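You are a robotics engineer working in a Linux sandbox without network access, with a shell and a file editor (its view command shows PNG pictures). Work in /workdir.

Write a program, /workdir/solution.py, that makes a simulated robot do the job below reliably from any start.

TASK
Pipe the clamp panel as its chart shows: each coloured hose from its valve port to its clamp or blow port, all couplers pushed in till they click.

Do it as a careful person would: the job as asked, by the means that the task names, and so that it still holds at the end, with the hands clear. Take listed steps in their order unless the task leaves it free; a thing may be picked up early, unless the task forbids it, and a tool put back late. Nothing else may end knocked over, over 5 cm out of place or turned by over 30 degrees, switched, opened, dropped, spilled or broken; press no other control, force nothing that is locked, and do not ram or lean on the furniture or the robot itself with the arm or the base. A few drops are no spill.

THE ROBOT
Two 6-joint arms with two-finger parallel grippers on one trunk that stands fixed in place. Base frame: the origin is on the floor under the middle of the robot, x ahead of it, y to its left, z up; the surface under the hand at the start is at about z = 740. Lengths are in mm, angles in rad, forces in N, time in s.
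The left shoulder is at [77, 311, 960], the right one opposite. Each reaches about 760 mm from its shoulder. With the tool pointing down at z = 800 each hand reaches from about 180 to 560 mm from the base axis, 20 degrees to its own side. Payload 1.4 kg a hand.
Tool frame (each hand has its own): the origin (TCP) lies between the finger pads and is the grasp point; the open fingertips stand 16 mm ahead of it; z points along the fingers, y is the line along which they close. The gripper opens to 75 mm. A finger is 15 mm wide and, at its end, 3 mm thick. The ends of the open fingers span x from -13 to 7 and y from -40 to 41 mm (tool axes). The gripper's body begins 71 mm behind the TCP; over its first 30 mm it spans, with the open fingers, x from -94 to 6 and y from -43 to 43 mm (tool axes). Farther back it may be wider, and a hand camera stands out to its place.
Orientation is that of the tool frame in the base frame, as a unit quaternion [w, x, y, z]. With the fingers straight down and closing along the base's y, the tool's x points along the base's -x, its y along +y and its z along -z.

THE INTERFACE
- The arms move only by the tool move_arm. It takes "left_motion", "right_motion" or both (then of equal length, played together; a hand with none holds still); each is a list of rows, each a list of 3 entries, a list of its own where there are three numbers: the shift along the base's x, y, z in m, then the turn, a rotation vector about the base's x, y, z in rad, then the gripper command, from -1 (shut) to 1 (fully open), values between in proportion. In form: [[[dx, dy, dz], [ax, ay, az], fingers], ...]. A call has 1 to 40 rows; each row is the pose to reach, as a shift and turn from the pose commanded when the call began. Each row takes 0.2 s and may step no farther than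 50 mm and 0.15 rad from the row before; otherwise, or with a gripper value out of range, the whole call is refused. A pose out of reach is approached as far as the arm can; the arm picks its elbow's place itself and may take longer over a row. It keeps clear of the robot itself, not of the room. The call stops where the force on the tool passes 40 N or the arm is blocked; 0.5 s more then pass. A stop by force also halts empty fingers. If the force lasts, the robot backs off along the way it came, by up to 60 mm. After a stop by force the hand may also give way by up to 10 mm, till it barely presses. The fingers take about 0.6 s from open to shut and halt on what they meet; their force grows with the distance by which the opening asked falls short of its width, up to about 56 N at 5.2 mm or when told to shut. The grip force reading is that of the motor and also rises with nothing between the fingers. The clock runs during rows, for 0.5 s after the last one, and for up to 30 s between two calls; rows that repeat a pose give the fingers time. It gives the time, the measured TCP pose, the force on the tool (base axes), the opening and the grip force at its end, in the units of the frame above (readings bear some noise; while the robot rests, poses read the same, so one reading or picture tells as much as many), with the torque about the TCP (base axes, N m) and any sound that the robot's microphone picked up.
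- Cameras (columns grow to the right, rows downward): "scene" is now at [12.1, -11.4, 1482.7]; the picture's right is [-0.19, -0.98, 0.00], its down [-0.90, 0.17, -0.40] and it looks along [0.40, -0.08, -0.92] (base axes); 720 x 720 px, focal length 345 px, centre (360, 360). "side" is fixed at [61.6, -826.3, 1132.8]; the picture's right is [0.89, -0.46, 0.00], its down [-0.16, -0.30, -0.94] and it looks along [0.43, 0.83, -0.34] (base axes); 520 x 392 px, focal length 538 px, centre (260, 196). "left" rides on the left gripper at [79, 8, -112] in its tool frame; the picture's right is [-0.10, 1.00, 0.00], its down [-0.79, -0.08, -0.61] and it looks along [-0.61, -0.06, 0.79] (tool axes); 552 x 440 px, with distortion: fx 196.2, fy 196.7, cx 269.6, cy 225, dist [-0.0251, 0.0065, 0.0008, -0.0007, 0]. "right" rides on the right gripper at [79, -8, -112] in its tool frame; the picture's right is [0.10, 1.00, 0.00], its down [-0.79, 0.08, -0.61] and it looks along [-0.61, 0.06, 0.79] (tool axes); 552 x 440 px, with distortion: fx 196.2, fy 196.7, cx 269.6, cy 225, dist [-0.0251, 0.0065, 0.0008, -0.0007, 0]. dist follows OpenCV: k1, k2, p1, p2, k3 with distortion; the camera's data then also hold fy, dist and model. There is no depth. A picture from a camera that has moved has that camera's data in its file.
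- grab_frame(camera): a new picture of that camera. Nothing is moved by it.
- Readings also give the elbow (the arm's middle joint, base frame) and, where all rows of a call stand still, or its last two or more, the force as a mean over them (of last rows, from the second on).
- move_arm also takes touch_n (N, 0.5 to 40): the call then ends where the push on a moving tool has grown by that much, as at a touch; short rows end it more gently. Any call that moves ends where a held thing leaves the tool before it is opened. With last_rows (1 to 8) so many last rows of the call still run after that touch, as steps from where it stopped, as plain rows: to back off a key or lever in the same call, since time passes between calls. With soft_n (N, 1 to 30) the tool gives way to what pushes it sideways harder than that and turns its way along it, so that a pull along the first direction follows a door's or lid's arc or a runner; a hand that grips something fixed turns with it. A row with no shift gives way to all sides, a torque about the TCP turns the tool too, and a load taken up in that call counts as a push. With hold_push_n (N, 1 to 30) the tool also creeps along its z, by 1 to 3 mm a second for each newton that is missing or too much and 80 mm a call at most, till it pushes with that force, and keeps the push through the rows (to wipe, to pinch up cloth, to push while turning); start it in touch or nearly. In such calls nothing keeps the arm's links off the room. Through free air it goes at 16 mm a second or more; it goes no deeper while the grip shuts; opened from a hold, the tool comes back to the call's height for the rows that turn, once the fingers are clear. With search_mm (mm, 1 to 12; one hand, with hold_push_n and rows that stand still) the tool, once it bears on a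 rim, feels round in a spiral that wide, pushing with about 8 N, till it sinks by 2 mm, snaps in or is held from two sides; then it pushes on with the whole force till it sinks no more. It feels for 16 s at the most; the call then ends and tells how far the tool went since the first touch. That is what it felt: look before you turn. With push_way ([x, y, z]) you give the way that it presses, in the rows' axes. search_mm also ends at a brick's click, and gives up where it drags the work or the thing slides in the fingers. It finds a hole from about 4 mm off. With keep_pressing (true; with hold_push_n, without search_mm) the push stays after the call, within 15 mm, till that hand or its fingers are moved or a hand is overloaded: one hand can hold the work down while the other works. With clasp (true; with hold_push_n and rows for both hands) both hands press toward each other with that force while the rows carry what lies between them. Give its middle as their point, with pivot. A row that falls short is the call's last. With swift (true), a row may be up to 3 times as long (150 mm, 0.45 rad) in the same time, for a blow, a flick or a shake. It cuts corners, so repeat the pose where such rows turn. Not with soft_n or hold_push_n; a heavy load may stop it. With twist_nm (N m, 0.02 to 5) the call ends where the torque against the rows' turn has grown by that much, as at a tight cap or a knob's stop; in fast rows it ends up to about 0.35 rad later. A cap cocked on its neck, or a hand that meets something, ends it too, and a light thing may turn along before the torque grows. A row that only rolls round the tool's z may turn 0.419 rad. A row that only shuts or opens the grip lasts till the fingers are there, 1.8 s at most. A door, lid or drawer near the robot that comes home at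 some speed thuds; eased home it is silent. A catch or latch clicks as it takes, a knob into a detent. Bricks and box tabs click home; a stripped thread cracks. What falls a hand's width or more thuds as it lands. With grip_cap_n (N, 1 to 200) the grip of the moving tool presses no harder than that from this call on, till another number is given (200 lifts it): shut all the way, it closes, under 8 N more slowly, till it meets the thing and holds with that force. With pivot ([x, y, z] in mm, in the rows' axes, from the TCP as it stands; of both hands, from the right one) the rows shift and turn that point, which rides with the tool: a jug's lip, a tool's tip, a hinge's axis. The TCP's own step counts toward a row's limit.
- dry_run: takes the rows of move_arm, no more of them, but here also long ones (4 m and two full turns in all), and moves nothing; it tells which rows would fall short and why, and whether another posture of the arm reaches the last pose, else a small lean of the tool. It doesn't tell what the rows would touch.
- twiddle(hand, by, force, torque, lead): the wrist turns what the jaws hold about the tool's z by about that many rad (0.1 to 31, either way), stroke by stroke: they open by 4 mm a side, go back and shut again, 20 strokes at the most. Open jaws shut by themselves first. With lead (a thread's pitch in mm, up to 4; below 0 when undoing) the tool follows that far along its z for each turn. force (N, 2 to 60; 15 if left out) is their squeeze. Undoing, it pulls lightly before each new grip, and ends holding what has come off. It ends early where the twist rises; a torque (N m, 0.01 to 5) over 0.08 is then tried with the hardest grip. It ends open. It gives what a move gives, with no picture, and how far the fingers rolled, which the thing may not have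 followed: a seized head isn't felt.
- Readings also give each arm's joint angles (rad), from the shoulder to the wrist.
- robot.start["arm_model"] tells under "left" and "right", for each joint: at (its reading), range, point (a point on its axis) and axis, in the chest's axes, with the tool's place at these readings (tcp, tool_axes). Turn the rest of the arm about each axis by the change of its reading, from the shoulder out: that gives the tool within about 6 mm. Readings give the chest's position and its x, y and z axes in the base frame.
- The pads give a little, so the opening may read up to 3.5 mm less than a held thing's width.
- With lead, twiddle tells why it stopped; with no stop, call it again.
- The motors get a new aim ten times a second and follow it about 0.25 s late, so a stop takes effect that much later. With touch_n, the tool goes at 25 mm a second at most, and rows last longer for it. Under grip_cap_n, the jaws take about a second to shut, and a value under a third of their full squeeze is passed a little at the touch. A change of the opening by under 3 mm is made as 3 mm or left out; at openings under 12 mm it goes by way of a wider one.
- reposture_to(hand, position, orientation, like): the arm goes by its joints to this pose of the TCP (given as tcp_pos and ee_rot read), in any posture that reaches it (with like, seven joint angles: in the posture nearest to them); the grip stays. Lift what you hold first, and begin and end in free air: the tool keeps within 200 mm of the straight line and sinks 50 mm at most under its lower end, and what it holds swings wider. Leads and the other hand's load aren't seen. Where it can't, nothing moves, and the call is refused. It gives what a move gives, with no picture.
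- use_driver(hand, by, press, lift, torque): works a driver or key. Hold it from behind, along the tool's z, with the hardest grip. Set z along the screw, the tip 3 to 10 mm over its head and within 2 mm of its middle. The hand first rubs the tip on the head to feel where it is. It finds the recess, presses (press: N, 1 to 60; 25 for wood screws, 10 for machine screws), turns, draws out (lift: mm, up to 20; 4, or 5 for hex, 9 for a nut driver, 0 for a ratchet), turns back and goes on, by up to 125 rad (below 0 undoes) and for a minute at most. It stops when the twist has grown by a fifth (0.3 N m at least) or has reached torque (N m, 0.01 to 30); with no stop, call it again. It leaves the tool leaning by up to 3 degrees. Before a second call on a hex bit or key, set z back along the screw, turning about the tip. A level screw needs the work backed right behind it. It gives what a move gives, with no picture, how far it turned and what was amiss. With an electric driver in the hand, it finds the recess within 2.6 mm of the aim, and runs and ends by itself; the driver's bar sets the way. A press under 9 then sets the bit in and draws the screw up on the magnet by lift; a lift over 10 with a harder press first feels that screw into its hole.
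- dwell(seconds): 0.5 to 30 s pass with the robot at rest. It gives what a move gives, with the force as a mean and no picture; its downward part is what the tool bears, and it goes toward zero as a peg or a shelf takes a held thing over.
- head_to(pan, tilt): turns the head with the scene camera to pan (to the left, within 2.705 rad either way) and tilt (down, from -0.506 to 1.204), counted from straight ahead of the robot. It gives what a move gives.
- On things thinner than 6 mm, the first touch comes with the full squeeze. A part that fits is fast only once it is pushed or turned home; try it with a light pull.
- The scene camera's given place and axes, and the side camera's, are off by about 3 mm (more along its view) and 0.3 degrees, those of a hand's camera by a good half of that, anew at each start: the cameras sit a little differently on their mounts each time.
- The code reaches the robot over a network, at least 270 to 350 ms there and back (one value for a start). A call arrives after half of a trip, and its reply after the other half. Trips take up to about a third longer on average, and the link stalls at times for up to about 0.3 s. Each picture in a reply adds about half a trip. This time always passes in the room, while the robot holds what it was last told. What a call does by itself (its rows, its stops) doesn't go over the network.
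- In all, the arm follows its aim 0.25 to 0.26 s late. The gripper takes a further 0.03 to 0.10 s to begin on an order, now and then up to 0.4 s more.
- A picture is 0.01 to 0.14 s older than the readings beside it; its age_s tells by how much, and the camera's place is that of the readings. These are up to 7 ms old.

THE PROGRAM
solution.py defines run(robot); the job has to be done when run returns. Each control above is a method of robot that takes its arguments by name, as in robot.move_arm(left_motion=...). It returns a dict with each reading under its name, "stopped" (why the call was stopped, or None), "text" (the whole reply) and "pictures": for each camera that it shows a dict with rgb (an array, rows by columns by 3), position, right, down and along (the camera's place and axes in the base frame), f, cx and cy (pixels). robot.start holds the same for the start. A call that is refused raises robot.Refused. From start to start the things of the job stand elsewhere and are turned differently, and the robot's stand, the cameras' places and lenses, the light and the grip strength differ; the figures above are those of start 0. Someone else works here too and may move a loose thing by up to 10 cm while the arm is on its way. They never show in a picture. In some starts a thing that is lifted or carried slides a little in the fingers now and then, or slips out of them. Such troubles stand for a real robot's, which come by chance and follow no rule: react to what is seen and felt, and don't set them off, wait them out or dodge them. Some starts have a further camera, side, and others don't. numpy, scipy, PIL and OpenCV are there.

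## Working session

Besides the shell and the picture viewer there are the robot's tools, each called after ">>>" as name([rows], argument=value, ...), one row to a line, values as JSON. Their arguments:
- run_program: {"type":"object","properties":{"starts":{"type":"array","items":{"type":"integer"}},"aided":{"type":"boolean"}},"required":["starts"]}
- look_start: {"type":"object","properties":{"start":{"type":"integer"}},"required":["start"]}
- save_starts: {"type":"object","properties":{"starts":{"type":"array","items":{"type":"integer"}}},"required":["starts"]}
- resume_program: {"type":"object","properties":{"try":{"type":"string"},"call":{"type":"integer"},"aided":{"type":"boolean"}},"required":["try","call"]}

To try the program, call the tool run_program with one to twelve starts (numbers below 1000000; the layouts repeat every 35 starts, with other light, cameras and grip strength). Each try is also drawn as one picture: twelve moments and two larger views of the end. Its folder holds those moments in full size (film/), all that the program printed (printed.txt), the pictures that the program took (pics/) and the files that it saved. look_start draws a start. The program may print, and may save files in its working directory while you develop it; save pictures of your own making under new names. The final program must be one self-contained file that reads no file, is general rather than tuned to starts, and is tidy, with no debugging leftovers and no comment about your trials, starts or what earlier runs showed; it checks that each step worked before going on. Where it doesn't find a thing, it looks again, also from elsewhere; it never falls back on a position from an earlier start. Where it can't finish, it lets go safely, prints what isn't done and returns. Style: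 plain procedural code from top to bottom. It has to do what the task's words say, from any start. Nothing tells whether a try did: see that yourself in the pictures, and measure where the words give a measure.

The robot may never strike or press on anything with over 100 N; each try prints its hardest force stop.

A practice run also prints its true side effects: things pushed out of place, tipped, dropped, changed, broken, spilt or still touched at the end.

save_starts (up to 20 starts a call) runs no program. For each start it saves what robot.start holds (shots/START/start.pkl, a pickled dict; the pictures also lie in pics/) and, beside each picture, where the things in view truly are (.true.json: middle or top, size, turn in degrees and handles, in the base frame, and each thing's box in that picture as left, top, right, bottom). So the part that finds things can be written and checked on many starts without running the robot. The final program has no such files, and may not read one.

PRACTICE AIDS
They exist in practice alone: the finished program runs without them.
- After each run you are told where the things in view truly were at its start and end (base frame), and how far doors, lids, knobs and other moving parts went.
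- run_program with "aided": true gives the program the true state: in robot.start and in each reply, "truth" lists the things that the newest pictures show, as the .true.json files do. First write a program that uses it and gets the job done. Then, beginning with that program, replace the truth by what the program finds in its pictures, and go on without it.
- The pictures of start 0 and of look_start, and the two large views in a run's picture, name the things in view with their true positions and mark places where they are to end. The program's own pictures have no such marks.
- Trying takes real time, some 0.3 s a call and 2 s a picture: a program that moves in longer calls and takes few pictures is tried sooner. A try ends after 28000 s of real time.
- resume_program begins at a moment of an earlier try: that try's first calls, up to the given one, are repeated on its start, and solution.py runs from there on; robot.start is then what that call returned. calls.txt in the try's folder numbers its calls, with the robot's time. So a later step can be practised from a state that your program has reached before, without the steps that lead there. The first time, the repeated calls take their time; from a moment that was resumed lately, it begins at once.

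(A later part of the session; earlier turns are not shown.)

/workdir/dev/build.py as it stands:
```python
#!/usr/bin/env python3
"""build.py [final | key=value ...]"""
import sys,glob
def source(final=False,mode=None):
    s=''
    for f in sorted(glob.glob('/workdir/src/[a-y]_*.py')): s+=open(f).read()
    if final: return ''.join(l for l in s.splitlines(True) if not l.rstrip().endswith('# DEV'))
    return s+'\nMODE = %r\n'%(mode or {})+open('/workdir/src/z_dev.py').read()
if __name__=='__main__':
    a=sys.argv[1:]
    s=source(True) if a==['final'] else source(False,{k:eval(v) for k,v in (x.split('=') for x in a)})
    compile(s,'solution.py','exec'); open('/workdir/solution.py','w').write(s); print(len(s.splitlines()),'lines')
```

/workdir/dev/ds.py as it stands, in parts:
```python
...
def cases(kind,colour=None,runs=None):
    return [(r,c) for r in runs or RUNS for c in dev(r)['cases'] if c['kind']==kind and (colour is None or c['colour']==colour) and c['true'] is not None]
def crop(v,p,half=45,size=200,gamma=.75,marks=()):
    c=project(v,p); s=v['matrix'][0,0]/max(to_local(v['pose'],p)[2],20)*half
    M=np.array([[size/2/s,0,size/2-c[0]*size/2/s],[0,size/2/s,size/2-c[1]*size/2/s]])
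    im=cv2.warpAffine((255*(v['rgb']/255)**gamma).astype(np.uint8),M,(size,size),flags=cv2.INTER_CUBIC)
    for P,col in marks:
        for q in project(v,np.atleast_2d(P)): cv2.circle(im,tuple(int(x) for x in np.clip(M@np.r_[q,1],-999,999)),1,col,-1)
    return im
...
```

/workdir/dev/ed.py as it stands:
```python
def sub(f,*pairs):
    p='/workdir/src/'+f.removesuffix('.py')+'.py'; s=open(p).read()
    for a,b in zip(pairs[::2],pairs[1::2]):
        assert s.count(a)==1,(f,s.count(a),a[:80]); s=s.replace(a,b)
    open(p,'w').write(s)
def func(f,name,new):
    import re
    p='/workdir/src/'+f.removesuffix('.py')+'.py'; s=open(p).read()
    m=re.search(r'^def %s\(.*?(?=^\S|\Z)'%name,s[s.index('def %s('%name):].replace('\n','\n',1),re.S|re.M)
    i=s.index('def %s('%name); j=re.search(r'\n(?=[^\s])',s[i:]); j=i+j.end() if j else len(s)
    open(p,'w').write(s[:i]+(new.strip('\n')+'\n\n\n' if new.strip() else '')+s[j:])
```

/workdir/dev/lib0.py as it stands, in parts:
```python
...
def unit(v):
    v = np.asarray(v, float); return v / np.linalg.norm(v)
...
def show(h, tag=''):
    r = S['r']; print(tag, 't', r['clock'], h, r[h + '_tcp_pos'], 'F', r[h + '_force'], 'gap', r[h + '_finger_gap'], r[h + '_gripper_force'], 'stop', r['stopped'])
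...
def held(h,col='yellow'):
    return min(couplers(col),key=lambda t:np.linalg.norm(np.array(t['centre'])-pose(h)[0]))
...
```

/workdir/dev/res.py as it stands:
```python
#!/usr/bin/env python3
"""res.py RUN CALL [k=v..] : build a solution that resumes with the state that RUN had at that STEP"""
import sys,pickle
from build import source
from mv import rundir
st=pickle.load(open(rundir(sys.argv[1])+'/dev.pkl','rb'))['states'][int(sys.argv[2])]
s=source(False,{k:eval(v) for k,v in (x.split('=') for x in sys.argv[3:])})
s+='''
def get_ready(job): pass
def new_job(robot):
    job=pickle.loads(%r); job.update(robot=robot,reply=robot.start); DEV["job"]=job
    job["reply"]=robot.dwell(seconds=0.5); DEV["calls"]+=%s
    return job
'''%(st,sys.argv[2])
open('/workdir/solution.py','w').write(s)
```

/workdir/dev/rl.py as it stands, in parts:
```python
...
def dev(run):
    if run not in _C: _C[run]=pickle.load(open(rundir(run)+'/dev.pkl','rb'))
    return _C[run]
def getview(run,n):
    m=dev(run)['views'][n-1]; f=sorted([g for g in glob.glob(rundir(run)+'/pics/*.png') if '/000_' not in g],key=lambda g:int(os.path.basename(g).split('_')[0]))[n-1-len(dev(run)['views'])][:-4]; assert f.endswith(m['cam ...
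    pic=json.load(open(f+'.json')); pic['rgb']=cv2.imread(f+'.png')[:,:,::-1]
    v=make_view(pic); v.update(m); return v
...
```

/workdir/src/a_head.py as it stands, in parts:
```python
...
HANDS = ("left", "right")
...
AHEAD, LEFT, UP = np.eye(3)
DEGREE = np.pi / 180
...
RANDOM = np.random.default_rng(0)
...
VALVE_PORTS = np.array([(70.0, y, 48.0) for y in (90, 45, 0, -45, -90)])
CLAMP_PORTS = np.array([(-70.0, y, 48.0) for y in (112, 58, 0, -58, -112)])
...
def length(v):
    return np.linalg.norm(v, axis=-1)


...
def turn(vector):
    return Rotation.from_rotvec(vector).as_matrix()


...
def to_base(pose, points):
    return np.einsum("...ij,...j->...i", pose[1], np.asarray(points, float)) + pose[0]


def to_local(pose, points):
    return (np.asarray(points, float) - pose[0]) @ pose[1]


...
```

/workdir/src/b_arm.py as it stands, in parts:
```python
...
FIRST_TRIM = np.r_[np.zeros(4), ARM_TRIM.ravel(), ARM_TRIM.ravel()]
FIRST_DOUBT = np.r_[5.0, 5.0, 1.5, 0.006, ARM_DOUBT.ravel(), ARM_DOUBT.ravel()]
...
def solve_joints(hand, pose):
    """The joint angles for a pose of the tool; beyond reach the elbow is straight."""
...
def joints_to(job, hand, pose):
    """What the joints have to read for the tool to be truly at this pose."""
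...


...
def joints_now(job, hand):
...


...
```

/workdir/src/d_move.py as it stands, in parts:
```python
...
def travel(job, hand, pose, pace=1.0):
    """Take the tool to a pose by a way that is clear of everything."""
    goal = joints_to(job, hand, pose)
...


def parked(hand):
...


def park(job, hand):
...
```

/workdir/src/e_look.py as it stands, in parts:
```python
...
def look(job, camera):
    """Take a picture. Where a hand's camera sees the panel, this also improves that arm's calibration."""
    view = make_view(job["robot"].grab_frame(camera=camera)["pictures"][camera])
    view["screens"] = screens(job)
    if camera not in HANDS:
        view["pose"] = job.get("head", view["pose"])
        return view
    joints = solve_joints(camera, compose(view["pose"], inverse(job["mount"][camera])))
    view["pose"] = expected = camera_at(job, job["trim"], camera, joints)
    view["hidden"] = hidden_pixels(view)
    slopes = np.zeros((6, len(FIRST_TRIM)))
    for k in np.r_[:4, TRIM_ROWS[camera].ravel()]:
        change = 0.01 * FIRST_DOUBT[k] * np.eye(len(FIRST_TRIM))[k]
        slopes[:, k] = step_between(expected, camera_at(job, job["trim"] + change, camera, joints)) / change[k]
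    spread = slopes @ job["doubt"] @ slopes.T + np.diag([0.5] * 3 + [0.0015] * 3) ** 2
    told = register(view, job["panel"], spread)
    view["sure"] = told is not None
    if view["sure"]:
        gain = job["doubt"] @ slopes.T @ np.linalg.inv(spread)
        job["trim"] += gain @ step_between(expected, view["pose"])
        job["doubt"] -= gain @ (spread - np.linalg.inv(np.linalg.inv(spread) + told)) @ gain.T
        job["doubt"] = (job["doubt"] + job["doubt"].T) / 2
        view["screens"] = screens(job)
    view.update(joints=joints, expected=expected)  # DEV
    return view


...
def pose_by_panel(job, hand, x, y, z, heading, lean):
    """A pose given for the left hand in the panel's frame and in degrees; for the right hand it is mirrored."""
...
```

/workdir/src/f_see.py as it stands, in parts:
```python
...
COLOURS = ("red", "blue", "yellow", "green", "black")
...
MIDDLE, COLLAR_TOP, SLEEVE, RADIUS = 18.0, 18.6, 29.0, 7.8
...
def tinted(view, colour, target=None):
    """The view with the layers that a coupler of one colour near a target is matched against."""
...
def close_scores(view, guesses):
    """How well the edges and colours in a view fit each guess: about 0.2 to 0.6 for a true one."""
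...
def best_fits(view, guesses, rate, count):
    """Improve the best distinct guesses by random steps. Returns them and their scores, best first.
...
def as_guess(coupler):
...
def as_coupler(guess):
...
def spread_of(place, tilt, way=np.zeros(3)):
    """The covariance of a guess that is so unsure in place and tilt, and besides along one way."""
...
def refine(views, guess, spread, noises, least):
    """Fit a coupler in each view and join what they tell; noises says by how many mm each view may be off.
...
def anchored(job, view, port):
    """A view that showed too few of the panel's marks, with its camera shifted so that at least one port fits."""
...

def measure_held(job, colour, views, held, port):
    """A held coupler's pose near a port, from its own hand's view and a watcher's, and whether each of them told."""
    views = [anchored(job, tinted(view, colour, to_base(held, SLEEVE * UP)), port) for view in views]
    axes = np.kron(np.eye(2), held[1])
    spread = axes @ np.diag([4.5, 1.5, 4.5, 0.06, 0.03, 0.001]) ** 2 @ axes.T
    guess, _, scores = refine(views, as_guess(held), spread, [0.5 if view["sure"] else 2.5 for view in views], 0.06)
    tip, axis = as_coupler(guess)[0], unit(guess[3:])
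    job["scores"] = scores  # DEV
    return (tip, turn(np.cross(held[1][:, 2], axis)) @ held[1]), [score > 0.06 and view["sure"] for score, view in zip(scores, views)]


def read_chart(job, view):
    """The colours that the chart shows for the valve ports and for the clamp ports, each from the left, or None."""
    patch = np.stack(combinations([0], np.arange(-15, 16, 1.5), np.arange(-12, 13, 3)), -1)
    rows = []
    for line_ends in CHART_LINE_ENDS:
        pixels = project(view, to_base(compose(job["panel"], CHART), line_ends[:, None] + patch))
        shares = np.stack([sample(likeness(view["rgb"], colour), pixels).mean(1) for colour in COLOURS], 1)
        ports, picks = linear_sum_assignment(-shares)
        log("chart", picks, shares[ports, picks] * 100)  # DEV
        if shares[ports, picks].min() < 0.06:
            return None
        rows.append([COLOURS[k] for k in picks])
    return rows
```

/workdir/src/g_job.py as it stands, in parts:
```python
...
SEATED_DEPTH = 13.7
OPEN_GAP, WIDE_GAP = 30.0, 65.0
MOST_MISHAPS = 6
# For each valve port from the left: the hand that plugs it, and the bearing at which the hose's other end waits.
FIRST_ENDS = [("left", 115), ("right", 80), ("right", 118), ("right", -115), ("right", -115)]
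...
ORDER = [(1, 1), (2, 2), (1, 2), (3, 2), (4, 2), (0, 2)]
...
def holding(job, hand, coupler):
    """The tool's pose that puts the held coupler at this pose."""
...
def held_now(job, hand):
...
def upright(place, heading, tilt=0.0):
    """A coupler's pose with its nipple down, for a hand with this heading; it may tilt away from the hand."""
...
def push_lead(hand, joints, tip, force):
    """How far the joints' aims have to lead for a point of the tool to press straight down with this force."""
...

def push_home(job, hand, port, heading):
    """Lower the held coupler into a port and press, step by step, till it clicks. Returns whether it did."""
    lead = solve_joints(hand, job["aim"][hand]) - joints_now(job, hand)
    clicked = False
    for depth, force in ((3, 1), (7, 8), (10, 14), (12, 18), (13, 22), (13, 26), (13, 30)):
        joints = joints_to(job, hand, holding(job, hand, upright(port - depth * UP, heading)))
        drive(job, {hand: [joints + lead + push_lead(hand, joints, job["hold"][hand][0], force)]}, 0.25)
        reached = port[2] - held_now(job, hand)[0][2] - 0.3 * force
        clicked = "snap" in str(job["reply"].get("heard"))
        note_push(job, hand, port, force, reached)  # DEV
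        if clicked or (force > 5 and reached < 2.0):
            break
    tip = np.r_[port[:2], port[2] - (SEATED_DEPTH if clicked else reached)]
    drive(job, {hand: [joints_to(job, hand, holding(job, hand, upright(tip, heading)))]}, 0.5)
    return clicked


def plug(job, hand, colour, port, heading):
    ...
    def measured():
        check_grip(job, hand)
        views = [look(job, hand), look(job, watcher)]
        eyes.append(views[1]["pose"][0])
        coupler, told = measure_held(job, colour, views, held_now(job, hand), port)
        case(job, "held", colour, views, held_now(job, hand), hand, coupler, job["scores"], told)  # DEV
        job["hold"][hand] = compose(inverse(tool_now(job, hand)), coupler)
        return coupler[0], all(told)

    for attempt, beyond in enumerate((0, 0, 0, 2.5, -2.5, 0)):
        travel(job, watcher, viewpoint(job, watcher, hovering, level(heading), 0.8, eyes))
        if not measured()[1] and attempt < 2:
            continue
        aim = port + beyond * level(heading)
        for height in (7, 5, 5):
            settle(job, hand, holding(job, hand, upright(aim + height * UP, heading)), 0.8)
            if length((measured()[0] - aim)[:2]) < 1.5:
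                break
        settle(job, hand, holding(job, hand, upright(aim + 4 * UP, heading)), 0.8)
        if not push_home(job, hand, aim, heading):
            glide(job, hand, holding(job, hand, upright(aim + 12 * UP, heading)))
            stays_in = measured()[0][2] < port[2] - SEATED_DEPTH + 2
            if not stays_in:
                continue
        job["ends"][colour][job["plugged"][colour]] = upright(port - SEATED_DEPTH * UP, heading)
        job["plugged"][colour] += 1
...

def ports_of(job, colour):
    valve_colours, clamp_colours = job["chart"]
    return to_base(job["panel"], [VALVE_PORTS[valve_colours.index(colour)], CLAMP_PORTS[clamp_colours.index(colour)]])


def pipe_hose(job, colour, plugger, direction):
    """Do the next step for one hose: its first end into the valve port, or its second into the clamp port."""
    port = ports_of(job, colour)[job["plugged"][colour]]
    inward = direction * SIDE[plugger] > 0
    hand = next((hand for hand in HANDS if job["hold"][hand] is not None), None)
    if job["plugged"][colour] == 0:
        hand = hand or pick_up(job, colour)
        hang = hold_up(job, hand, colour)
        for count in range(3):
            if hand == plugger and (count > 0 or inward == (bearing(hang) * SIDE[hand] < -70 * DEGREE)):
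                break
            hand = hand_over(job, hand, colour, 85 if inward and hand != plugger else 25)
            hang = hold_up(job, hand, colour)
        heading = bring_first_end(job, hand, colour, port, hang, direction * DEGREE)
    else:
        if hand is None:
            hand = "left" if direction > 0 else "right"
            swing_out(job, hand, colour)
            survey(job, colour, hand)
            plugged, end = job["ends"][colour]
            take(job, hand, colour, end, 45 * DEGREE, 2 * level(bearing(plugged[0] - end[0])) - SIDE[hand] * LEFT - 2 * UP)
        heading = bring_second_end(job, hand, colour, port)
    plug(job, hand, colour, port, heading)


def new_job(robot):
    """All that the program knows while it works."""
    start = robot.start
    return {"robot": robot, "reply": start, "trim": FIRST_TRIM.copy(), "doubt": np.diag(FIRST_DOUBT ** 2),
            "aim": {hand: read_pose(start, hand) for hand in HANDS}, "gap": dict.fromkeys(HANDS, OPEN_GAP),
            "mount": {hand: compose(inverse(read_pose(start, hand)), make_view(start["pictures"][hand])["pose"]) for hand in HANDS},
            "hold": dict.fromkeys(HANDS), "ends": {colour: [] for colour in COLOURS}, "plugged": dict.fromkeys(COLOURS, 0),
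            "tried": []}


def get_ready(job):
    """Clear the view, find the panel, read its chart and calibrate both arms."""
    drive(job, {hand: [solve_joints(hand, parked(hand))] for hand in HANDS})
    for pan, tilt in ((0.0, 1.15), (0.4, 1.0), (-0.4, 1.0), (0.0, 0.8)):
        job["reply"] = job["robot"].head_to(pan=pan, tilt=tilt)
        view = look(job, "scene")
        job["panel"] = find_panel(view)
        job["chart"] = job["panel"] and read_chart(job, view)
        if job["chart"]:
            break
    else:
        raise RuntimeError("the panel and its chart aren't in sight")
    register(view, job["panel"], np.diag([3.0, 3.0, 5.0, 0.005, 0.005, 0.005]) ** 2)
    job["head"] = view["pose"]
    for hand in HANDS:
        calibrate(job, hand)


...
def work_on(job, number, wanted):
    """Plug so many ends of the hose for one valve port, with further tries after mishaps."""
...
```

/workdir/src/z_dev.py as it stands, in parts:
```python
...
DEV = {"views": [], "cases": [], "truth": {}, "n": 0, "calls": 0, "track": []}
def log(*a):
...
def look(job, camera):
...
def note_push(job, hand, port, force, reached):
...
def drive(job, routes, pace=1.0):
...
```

```bash
cd /workdir/dev; tail -2 ../runs/048_start41/calls.txt | cut -c1-150; python3 res.py 48 366 peek=0 strict=1
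```

```text
748 1893.9 s move_arm
749 1898.0 s move_arm
```

>>> resume_program(try="048_start41", call=366, aided=true)

```text
start 41: the program ran to its end; ended at 1244 s after 175 calls; force stops 1, the hardest at 40 N; side effects: air hose red b is still touched; picture: runs/049_start41/film.png
truly, at the start (base frame, mm): red air hose middle [354.0, -354.0, 745.0]; red coupler middle [494.0, -362.0, 748.0], turned -95.0 degrees; red coupler middle [215.0, -337.0, 748.0], turned -95.0 degrees; blue air hose middle [373.0, 140.0, 745.0]; blue coupler middle [513.0, 133.0, 748.0], turned -91.0 degrees; blue coupler middle [233.0, 138.0, 748.0], turned -91.0 degrees; yellow air hose middle [361.0, -274.0, 745.0]; yellow coupler middle [501.0, -277.0, 748.0], turned -93.0 degrees; yellow coupler middle [222.0, -262.0, 748.0], turned -93.0 degrees; green air hose middle [451.0, 246.0, 748.0]; green coupler middle [583.0, 199.0, 748.0], turned -105.0 degrees; green coupler middle [320.0, 297.0, 748.0], turned -116.0 degrees; black air hose middle [407.0, 230.0, 745.0]; black coupler middle [538.0, 280.0, 748.0], turned -65.0 degrees; black coupler middle [276.0, 180.0, 748.0], turned -72.0 degrees; black knurled nut middle [370.0, -505.0, 748.0], turned -90.0 degrees
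truly, at the end (base frame, mm): red air hose middle [346.0, 33.0, 861.0]; red coupler middle [420.0, 30.0, 794.0], turned -109.0 degrees; red coupler middle [280.0, 51.0, 800.0], turned 119.0 degrees; blue air hose middle [346.0, -12.0, 861.0]; blue coupler middle [420.0, -15.0, 794.0], turned -139.0 degrees; blue coupler middle [280.0, -2.0, 794.0], turned 138.0 degrees; yellow air hose middle [348.0, -57.0, 863.0]; yellow coupler middle [280.0, -60.0, 794.0], turned 4.0 degrees; yellow coupler middle [420.0, -60.0, 795.0], turned 23.0 degrees; green air hose middle [353.0, -107.0, 862.0]; green coupler middle [420.0, -105.0, 794.0], turned -93.0 degrees; green coupler middle [280.0, -118.0, 794.0], turned -72.0 degrees; black air hose middle [347.0, -153.0, 859.0]; black coupler middle [420.0, -150.0, 795.0], turned -84.0 degrees; black coupler middle [280.0, -172.0, 795.0], turned 14.0 degrees; black knurled nut middle [290.0, -505.0, 748.0], turned -90.0 degrees
et("strict"): a = a + ("strict",); log("", *a); raise KeyError("strict")
                                                                                   ^^^^^^^^^^^^^^^^^^^^^^^^
KeyError: 'strict'

plugged {'red': 1, 'blue': 2, 'yellow': 2, 'green': 2, 'black': 2} clock 1244.2
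```

```bash
cd /workdir/dev; ./lq 49 160 | grep -v "station\|az0\|hold_up\|hand_over"
```

```text
c367 STEP black 1 [70 -90 36] [0 -0 10] [-63 -171 0] [-1 4 9]
c367 swing_out right black
c370 arch [341.1 -167.1 844.7] [-171. -157. -23] [72 60] 65.0 [45]
c370 true [[347.0 -170.0 836.0]]
c374 grip hose 4.9 12.1 [70 -90 36] [0 -0 10] [-67 -171 1] [-1 4 9]
c382 arch [359.6 -211.5 839.4] [-139. -129. -20] [73 75] 73.0 [37]
c382 true [[363.0 -207.0 834.0]]
c386 grip hose 5.3 16.9 [70 -90 36] [0 -0 10] [-55 -225 0] [3 2 9]
c394 arch [375.4 -223.3 837. ] [-126. -114. -20] [79 79] 79.0 [39]
c394 true [[379.0 -219.0 832.0]]
c396 found black [-8 -255 10] [79]
c398 found black [-7 -254 10] [65 86]
c399 found red [-135 -277 7] [112 122] [144 -307 8] [94 126]
c401 case free [11] [46] moved [0.3 1.6 6.4][0 -1] ERR [-2.3 -2.3 0.8][2 1]
c403 case free [11 12] [45 35] moved [-2. -1.6 0.6][3 2] ERR [-0.4 -0.6 0.1][-1 -1]
c407 grip 14.8 56.0 [0.2 0.2 31.7] [18.9 0. 28.2] [0.5 0.8 -0.4]
c407 second 90.0 [0]
c410 plug right black
c413 case held [13 14] [34 22] 1 1 moved [0.3 -0.7 -0.6][1 1] ERR [1.3 0.6 0.2][-2 -1]
c417 case held [15 16] [31 21] 1 1 moved [0.2 0.9 0.1][1 0] ERR [0.9 0.6 -0.3][-2 -2]
c422 push 14 reached 7.8 [-0.4 -2.7] true [-0 -1 -10] 3 F [-1.1 -0.5 17.7]
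c423 push 18 reached 9.7 [0. -3.8] true [-0 -1 -13] 3 F [0.1 0.9 18.1]
c429 STEP red 0 [163 -308 8] [-10 0 0] [-155 -275 8] [10 -1 0]
c430 found red [-136 -277 7] [113]
c432 found red [-135 -277 7] [110 124] [143 -306 8] [93 125]
c435 case free [19] [48] moved [0.2 -0.4 -0.7][1 -1] ERR [-0.4 0.5 -1.5][-1 -1]
c437 case free [19 20] [47 47] moved [0.5 0.3 -0.4][2 1] ERR [-0.6 0.3 -1.2][-2 -2]
c441 grip 14.4 56.0 [-0. 0.1 31.5] [19.5 0. 27.8] [0. -0. -1]
c448 hanging red [129 3 -95] [61 136 108]
c448 case hang [21 22 23] 0 moved [124.9 3.9 37.2][-14 0] ERR [0.3 0.4 0.1][0 -1]
c450 case free [24] [62] moved [-1. 0.1 -2.1][0 0] ERR [1.2 0.3 2.2][0 -1]
c452 case free [24 25] [60 58] moved [1.2 0.9 0.6][-2 -2] ERR [0.2 -0.6 1.6][1 1]
c456 grip 14.8 56.1 [-1. -1. 31.5] [23.4 0. 21.6] [0.5 -0.9 0. ]
c469 hanging red [19 -109 -74] [76 121 139]
c469 case hang [26 27 28] 0 moved [19.4 -110.5 57.9][6 -15] ERR [0.7 0.8 1.3][-3 2]
c470 first [-114. 165.5 114.9] 0.0 1.09
c473 plug left red
c476 case held [29 30] [50 3] 1 0 moved [-0.3 -0.6 -0.3][0 0] ERR [-1.5 0.2 0.1][1 1]
c479 case held [31 32] [51 10] 1 1 moved [-0.6 -0.1 0.5][1 0] ERR [-0.9 0.3 -0.4][0 1]
c482 case held [33 34] [49 12] 1 1 moved [0.3 0.1 -0.3][1 0] ERR [1. 0.7 -0.2][-2 0]
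c486 push 14 reached 11.4 [-1.1 2.1] true [0 1 -11] 2 F [3.0 0.0 16.5]
c487 push 18 reached 13.8 [-1.3 3.3] true [0 0 -14] 2 F [0.0 -0.6 22.1]
c493 STEP red 1 [70 90 34] [0 0 10] [-71 178 0] [-0 -2 10]
c493 swing_out left red
c496 arch [346.6 59.4 848.1] [157. 155. -19] [91 95] 93.0 [48]
c496 true [[347.0 64.0 838.0]]
c500 grip hose 4.9 8.6 [70 90 34] [0 0 10] [-76 181 1] [1 -2 10]
c508 arch [404.3 108.7 827.5] [105. 105. -22] [87 99] 93.0 [49]
c508 true [[399.0 116.0 821.0]]
c510 found red [0 272 17] [93]
c512 found red [3 275 9] [74 102]
c515 case free [42] [49] moved [-2.1 -1. 2.9][1 1] ERR [-1.3 0.8 -1.8][2 -1]
c517 case free [42 43] [46 57] moved [-1.2 1.1 -1.1][1 -2] ERR [0. -0.4 -0.6][1 1]
c521 grip 14.4 56.2 [0.1 0.5 32.4] [18.9 0. 28.2] [0.2 -0.7 -0.7]
c521 second -90.0 [0.1]
c524 plug left red
c527 case held [44 45] [48 16] 1 1 moved [1.5 -0. -2.9][4 0] ERR [-4.2 1. -0.4][11 -2]
c532 case held [46 47] [51 20] 1 1 moved [-0.6 -0.7 -0.1][3 0] ERR [-3.6 0.6 -0.7][8 -2]
c537 push 14 reached 6.8 [-3.9 0.4] true [-0 -2 -8] 7 F [-1.4 2.1 19.3]
c538 push 18 reached 10.5 [-8.1 2.8] true [-0 -2 -8] 7 F [-1.8 2.5 20.9]
c539 push 22 reached 10.7 [-9.2 3.5] true [-0 -2 -8] 7 F [-3.9 4.8 31.1]
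c540 push 26 reached 9.9 [-9.8 3.9] true [-0 -2 -8] 6 F [1.5 1.7 33.6]
c541 ! None stopped in row 2 left hand: the force on the tool passed its limit at 40 N the readings are from after the stop; the commanded pose is now the measured one
c541 TROUBLE stopped in row 2 left hand: the force on the tool passed its limit at 40 N the readings are from after the stop; the commanded pose is now the measured one s
c541 Traceback most recent call last:
RuntimeError: stopped in row 2 left hand: the force on the tool passed its limit at 40 N the readings are from after the stop; the commanded pose is now the measured one

During handling of the above exception another exception occurred:

Traceback most recent call last:
KeyError: 'strict'
```

```bash
cd /workdir/dev; cat ds.py; cat > t_v.py <<'E'
from ds import *
run=sys.argv[1]; D=dev(run); ims=[]
for c in D['cases']:
    if c['views'][0] in ids(sys.argv[2]):
        for n in c['views']:
            v=getview(run,n); P=to_base(c['true'],18*UP)
            im=crop(v,P,45,330,0.6); ims.append(im)
            print(n,v['camera'],to_local(c['got'],v['pose'][0]).round())
show(ims,4)
E
python3 t_v.py 49 44,46,29,33,13,15
```

```text
from rl import *
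import rl
RUNS=['29','30.30','30.8','30.6','30.31','31.65','31.43','31.41','32']
def cases(kind,colour=None,runs=None):
    return [(r,c) for r in runs or RUNS for c in dev(r)['cases'] if c['kind']==kind and (colour is None or c['colour']==colour) and c['true'] is not None]
def crop(v,p,half=45,size=200,gamma=.75,marks=()):
    c=project(v,p); s=v['matrix'][0,0]/max(to_local(v['pose'],p)[2],20)*half
    M=np.array([[size/2/s,0,size/2-c[0]*size/2/s],[0,size/2/s,size/2-c[1]*size/2/s]])
    im=cv2.warpAffine((255*(v['rgb']/255)**gamma).astype(np.uint8),M,(size,size),flags=cv2.INTER_CUBIC)
    for P,col in marks:
        for q in project(v,np.atleast_2d(P)): cv2.circle(im,tuple(int(x) for x in np.clip(M@np.r_[q,1],-999,999)),1,col,-1)
    return im
if __name__=='__main__':
    kind=sys.argv[1]; ims=[]
    L=cases(kind,sys.argv[2] if sys.argv[2]!='all' else None); n=int(sys.argv[3])
    for r,c in L[::max(1,len(L)//n)][:n]:
        for k in c['views']:
            v=getview(r,k); im=crop(v,to_base(c['true'],20*UP),marks=[(c['true'][0],(255,0,255))])
            cv2.putText(im,'%s %d %s'%(r,k,v['camera'][0]),(2,12),0,.4,(255,255,0),1); ims.append(im)
    show(ims,int(sys.argv[4]))
def outline(v,g):
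    a=unit(g[3:]); s=unit(np.cross(a,v['pose'][0]-g[:3])); f=np.cross(s,a); P=[]
    for z,r in ((0,0),(3,3.7),(9,3.7),(13.5,7.8),(18.6,7.8),(28,7.8),(38,7.8),(46,4),(56,3)):
        P+=[g[:3]+(z-MIDDLE)*a+k*r*s for k in(-1,1)]
    P+=[g[:3]+(z-MIDDLE)*a+7.8*f for z in(13.5,18.6)]
    return np.array(P)
13 right [-143.   -8.   56.]
14 left [164. 143. 127.]
15 right [-144.   -8.   54.]
16 left [164. 143. 132.]
29 left [-144.   10.   20.]
30 right [  24. -223.  143.]
33 left [-144.   10.   13.]
34 right [130. 180. 149.]
44 left [-147.    9.   52.]
45 right [ 179. -185.  141.]
46 left [-149.    9.   43.]
47 right [ 183. -183.  141.]
```

View /workdir/view/a.png

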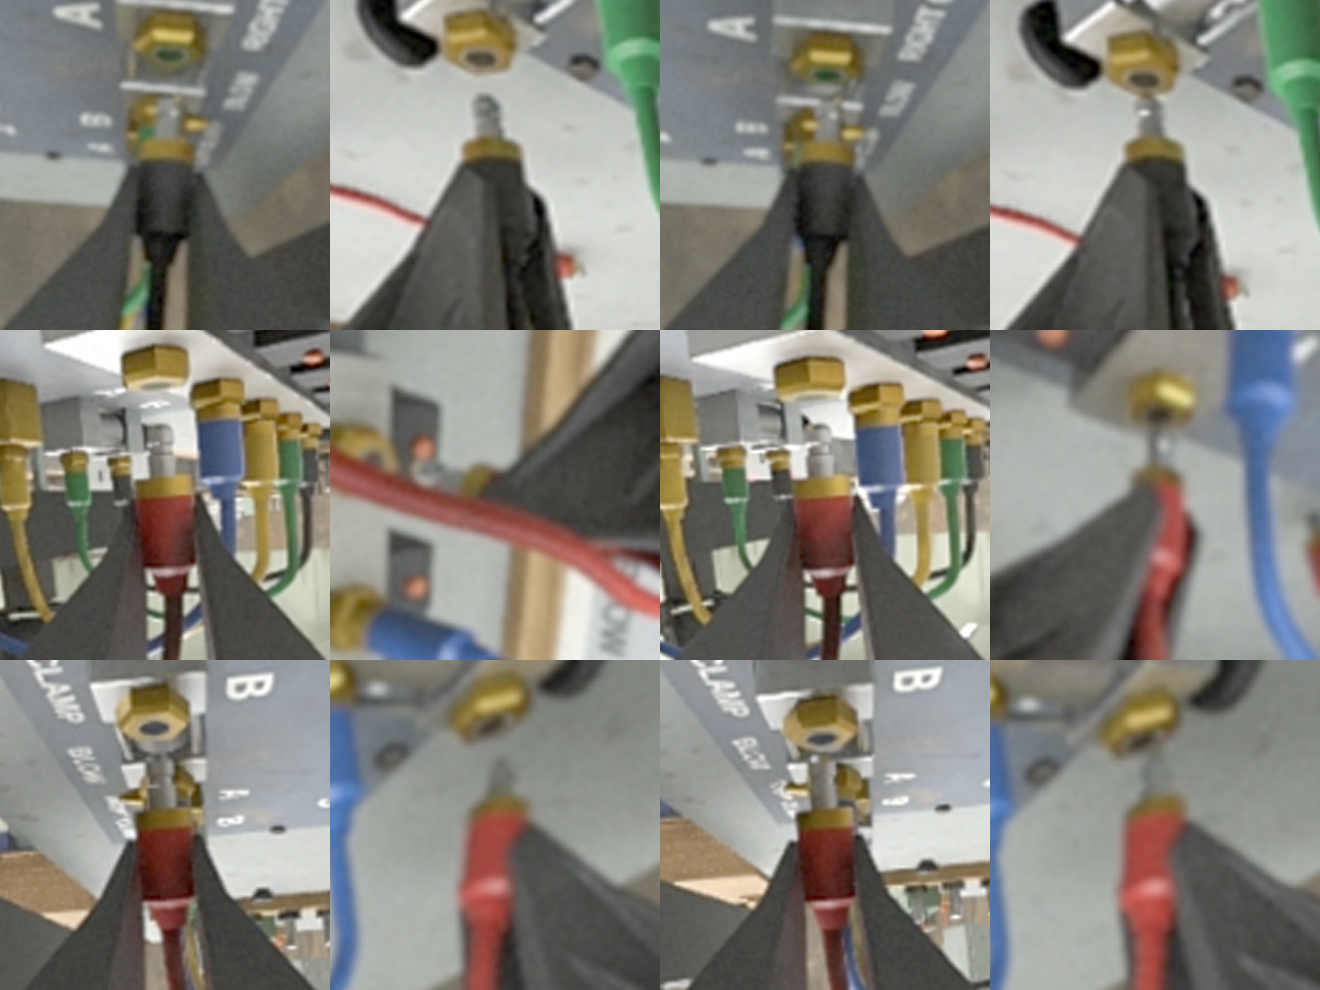

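```bash
cd /workdir/dev; cat > t_h3.py <<'E'
from ds import *
import rl
def mh(job, colour, views, held, port, pitch):
    views = [anchored(job, tinted(view, colour, to_base(held, SLEEVE * UP)), port) for view in views]
    axes = np.kron(np.eye(2), held[1])
    spread = axes @ np.diag([4.5, 1.5, 4.5, pitch, 0.03, 0.001]) ** 2 @ axes.T
    guess, _, scores = refine(views, as_guess(held), spread, [0.5 if view["sure"] else 2.5 for view in views], 0.06)
    tip, axis = as_coupler(guess)[0], unit(guess[3:])
    return (tip, turn(np.cross(held[1][:, 2], axis)) @ held[1]), scores
A=[]
for r,c in cases('held',runs=sys.argv[1:]):
    job=dict(dev(r)['state']); vs=[getview(r,n) for n in c['views']]
    ports=to_base(job['panel'],np.r_[VALVE_PORTS,CLAMP_PORTS]); port=ports[length(ports-c['guess'][0]).argmin()]
    out=[]
    for p in (0.06,0.1,0.2):
        g,s=mh(job,c['colour'],vs,c['guess'],port,p)
        out+=[to_local(g,c['true'][0])[0],np.degrees(c['true'][1][:,2]@g[1])[0]]
    A.append(out); print(r,c['colour'],c['views'],(s*100).round(),'prior %.0f'%np.degrees(c['true'][1][:,2]@c['guess'][1])[0],np.array(out))
print(np.mean(A,0),np.sqrt(np.mean(np.square(A),0)))
E
python3 t_h3.py 40 48 49
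```

```text
40 green [17, 18] [36.  6.] prior -0 [-0.4 -0.1 -0.9  0.2 -1.2  1.1]
40 green [19, 20] [39.  2.] prior -0 [ 0.  -0.2 -0.1  0.  -0.2  0.6]
48 green [6, 7] [32. 28.] prior 11 [-2.6  7.9 -1.2  4.1  0.7 -0.4]
48 green [8, 9] [39. 26.] prior 8 [-0.7  4.3  0.4  1.2  1.2 -1.4]
48 black [22, 23] [38. 24.] prior -2 [ 0.4 -1.2  0.9 -1.1  0.7 -0.7]
48 black [24, 25] [40. 22.] prior -1 [ 0.6 -0.7  0.3  0.1  0.3  0.4]
48 black [87, 88] [36. 20.] prior 1 [1.3 0.6 0.7 3.1 0.2 4.3]
48 black [89, 90] [34. 16.] prior 1 [1.5 1.2 1.2 1.2 2.1 0.4]
48 red [103, 104] [48. 13.] prior 1 [-1.1  0.2 -0.6 -1.6  2.3 -6.3]
48 red [105, 106] [48. 15.] prior -0 [ 0.4 -1.7  0.9 -3.3  1.3 -4.6]
48 red [113, 114] [49. 20.] prior -0 [ 0.5 -1.6  0.8 -2.2  1.  -3. ]
48 red [115, 116] [48. 21.] prior -2 [ 0.7 -2.7  1.1 -3.6  1.8 -5.2]
49 black [13, 14] [34. 23.] prior -1 [ 1.  -1.3  1.5 -2.1 -0.6  4.2]
49 black [15, 16] [32. 22.] prior -1 [ 0.6 -2.2  1.1 -3.   1.3 -3.6]
49 red [29, 30] [51.  4.] prior 1 [-1.5  1.3 -1.5  1.2 -1.4  0.8]
49 red [31, 32] [51. 12.] prior 1 [-1.  -0.1 -0.2 -1.9  0.7 -4.6]
49 red [33, 34] [49. 13.] prior -1 [ 0.9 -2.4  1.5 -4.   2.2 -5.8]
49 red [44, 45] [52. 20.] prior 14 [-4.3 11.  -3.1  7.8  0.4  1.2]
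49 red [46, 47] [53. 23.] prior 11 [-3.6  7.4 -2.6  4.8 -1.3  1.8]
[-0.4  1.  -0.   0.   0.6 -1.1] [1.6 3.9 1.3 3.1 1.3 3.3]
```

```bash
cd /workdir/dev; cat > t_h4.py <<'E'
from ds import *
A=[]
for r,c in cases('held',runs=sys.argv[1:]):
    job=dict(dev(r)['state']); vs=[getview(r,n) for n in c['views']]; held=c['guess']
    axes = np.kron(np.eye(2), held[1]); out=[]
    def fit(v,pitch=.25):
        spread = axes @ np.diag([4.5, 2.5, 4.5, pitch, 0.03, 0.03]) ** 2 @ axes.T
        root=np.linalg.cholesky(spread); wh=np.linalg.inv(root); e=as_guess(held)
        G=e+RANDOM.normal(size=(2500,6))@root.T
        f,m=best_fits(v,G,lambda t,_: close_scores(v,t)-0.005*length((t-e)@wh.T)**2,5)
        return np.degrees((c['true'][1][:,2]-f[0,3:])@held[1][:,0])
    T=[tinted(v,c['colour'],to_base(held,SLEEVE*UP)) for v in vs]
    out=[fit(T[0]),fit(T[1])]
    for k in (3,5,7):
        v=dict(T[1]); v['parts']=v['parts'].copy(); v['parts'][...,3]=cv2.erode(T[1]['parts'][...,3].copy(),cv2.getStructuringElement(cv2.MORPH_ELLIPSE,(k,k)))
        out.append(fit(v))
    A.append(out); print(r,c['colour'],c['views'],'prior %.0f'%np.degrees(c['true'][1][:,2]@c['guess'][1])[0],np.array(out))
print(np.mean(A,0),np.sqrt(np.mean(np.square(A),0)))
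E
python3 t_h4.py 40 48 49
```

```text
40 green [17, 18] prior -0 [-0.3 -1.3 -1.9  3.4  2.2]
40 green [19, 20] prior -0 [-0.  -2.9 -4.4 -3.  -4.3]
48 green [6, 7] prior 11 [-3.2 -1.4 -0.5 -1.  -1.8]
48 green [8, 9] prior 8 [-2.7  1.1  0.3  1.1  0.1]
48 black [22, 23] prior -2 [-5.8  1.7  0.8  6.3  9.1]
48 black [24, 25] prior -1 [-6.6  1.9  1.8  1.6  2.5]
48 black [87, 88] prior 1 [-8.   9.6 10.7  7.7 11.3]
48 black [89, 90] prior 1 [-14.7   2.9   1.8   3.7  11.4]
48 red [103, 104] prior 1 [ 1.4 -8.5 -8.  -4.6 -0.3]
48 red [105, 106] prior -0 [ 0.4 -5.5 -6.6 -7.3 -5.7]
48 red [113, 114] prior -0 [-6.3 -3.  -3.8 -3.3 -3.5]
48 red [115, 116] prior -2 [-8.1 -4.8 -5.2 -5.7 -4.8]
49 black [13, 14] prior -1 [-10.7   6.2   3.    2.8   2.7]
49 black [15, 16] prior -1 [-8.5 -1.9 -2.2 -4.8  0.4]
49 red [29, 30] prior 1 [ -2.5 -18.6  -0.   -1.2 -11.9]
49 red [31, 32] prior 1 [-2.9 -5.6 -6.2 -3.5 10.4]
49 red [33, 34] prior -1 [ 0.3 -6.4 -8.1 -6.5  5.3]
49 red [44, 45] prior 14 [ 0.8 -0.9 -0.7 -2.8 -1.7]
49 red [46, 47] prior 11 [ 0.8  0.5  0.2 -0.9 -2. ]
[-4.  -1.9 -1.5 -0.9  1. ] [6.  6.1 4.7 4.3 6.2]
```

```bash
cd /workdir/dev; cat > /tmp/e.py <<'E'
from ed import *
func('f_see','measure_held','''def measure_held(job, colour, views, held, port):
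    """A held coupler's pose near a port, from its own hand's view and a watcher's, and whether each of them told.

    The fingers hide much of it, so its tilt in them is changed much only where it has clearly pivoted.
    """
    views = [anchored(job, tinted(view, colour, to_base(held, SLEEVE * UP)), port) for view in views]
    axes = np.kron(np.eye(2), held[1])
    for pivot in (0.2, 0.05):
        spread = axes @ np.diag([4.5, 1.5, 4.5, pivot, 0.03, 0.001]) ** 2 @ axes.T
        guess, _, scores = refine(views, as_guess(held), spread, [0.5 if view["sure"] else 2.5 for view in views], 0.06)
        if abs(guess[3:] @ held[1][:, 0]) > 0.13:
            break
    tip, axis = as_coupler(guess)[0], unit(guess[3:])
    job["scores"] = scores  # DEV
    return (tip, turn(np.cross(held[1][:, 2], axis)) @ held[1]), [score > 0.06 and view["sure"] for score, view in zip(scores, views)]


def is_seated(colour, views, seat):
    """Whether any of some views shows a coupler of this colour at its seat."""
    guess, _, scores = refine([tinted(view, colour) for view in views], as_guess(seat), spread_of(1.0, 0.02), [1.0] * len(views), 0.1)
    log("   seated", colour, (100 * scores).round(), guess[:3] - as_guess(seat)[:3])  # DEV
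    return scores.max() > 0.1
''')
func('g_job','push_home','''def push_home(job, hand, port, heading):
    """Lower the held coupler into a port, press step by step and rock it a little till it clicks. Returns whether it did."""
    lead = solve_joints(hand, job["aim"][hand]) - joints_now(job, hand)
    for depth, force, tilt in PUSHES:
        joints = joints_to(job, hand, holding(job, hand, upright(port - depth * UP, heading, tilt * DEGREE)))
        drive(job, {hand: [joints + lead + push_lead(hand, joints, job["hold"][hand][0], force)]}, 0.25)
        reached = port[2] - held_now(job, hand)[0][2] - 0.3 * force
        clicked = "snap" in str(job["reply"].get("heard"))
        note_push(job, hand, port, (force, tilt), reached)  # DEV
        if clicked or (force > 5 and reached < 2.0) or length(np.array(job["reply"][hand + "_force"])) > 35:
            break
    tip = np.r_[port[:2], port[2] - (SEATED_DEPTH if clicked else reached)]
    drive(job, {hand: [joints_to(job, hand, holding(job, hand, upright(tip, heading, clicked * tilt * DEGREE)))]}, 0.5)
    return clicked or "snap" in str(job["reply"].get("heard"))
''')
sub('g_job','''MOST_MISHAPS = 6
''','''MOST_MISHAPS = 8
# The steps of pushing a coupler home: depth, force, tilt in degrees.
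PUSHES = [(3, 1, 0), (7, 8, 0), (10, 14, 0), (12, 18, 0), (12, 21, 0), (12, 21, -6), (12, 21, 6),
          (12, 25, 0), (12, 25, -5), (12, 25, 5), (13, 28, 0), (13, 31, 0)]
''','''            if length((measured()[0] - aim)[:2]) < 1.5:
''','''            if length((measured()[0] - aim)[:2]) < 1.5 and held_now(job, hand)[1][2, 2] > np.cos(4 * DEGREE):
''','< -70 * DEGREE','< -55 * DEGREE',
'''    port = ports_of(job, colour)[job["plugged"][colour]]
''','''    port = job["ports"][colour][job["plugged"][colour]]
''','''    job["head"] = view["pose"]
''','''    job["head"] = view["pose"]
    job["ports"] = {colour: [to_base(job["panel"], ports[row.index(colour)]) for ports, row in zip((VALVE_PORTS, CLAMP_PORTS), job["chart"])]
                    for colour in COLOURS}
''')
func('g_job','ports_of','')
func('g_job','run','''def look_over(job):
    """See that the plugged couplers still stand in their ports; any other counts as unplugged again."""
    views = [look(job, "scene")]
    for hand in HANDS:
        travel(job, hand, pose_by_panel(job, hand, 0, 50, 205, -85, 25))
        views.append(look(job, hand))
        park(job, hand)
    for colour in COLOURS:
        for k in reversed(range(job["plugged"][colour])):
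            if not is_seated(colour, views, job["ends"][colour][k]):
                del job["ends"][colour][k]
                job["ports"][colour].append(job["ports"][colour].pop(k))
                job["plugged"][colour] -= 1


def run(robot):
    job = new_job(robot)
    for _ in range(3):
        try:
            get_ready(job)
            break
        except (RuntimeError, robot.Refused) as mishap:
            print(f"Getting ready: {mishap}")
    else:
        print("Not done: no hose is fitted.")
        return
    for _ in range(2):
        for number, wanted in ORDER:
            work_on(job, number, wanted)
            if job["plugged"][job["chart"][0][number]] < wanted: return  # DEV
        with suppress(RuntimeError, robot.Refused):
            look_over(job)
        missing = [f"{2 - count} {colour}" for colour, count in job["plugged"].items() if count < 2]
        if not missing:
            break
    for hand in HANDS:
        with suppress(RuntimeError, robot.Refused):
            park(job, hand)
    print(f"Not done: couplers still to plug: {', '.join(missing)}." if missing else "All five hoses are fitted and have clicked in.")
''')
sub('g_job','''    drive(job, {hand: [solve_joints(hand, parked(hand))] for hand in HANDS})
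''','''    job.update(trim=FIRST_TRIM.copy(), doubt=np.diag(FIRST_DOUBT ** 2), head=None)
    drive(job, {hand: [solve_joints(hand, parked(hand))] for hand in HANDS})
''','''    return {"robot": robot, "reply": start, "trim": FIRST_TRIM.copy(), "doubt": np.diag(FIRST_DOUBT ** 2),
            "aim"''','''    return {"robot": robot, "reply": start,
            "aim"''')
sub('e_look','job.get("head", view["pose"])','job["head"] or view["pose"]')
E
PYTHONPATH=. python3 /tmp/e.py && sed -i 's/push 1 \\|push 8/push (1,\\|push (8/' lq && python3 build.py peek=0
```

```text
1799 lines
```

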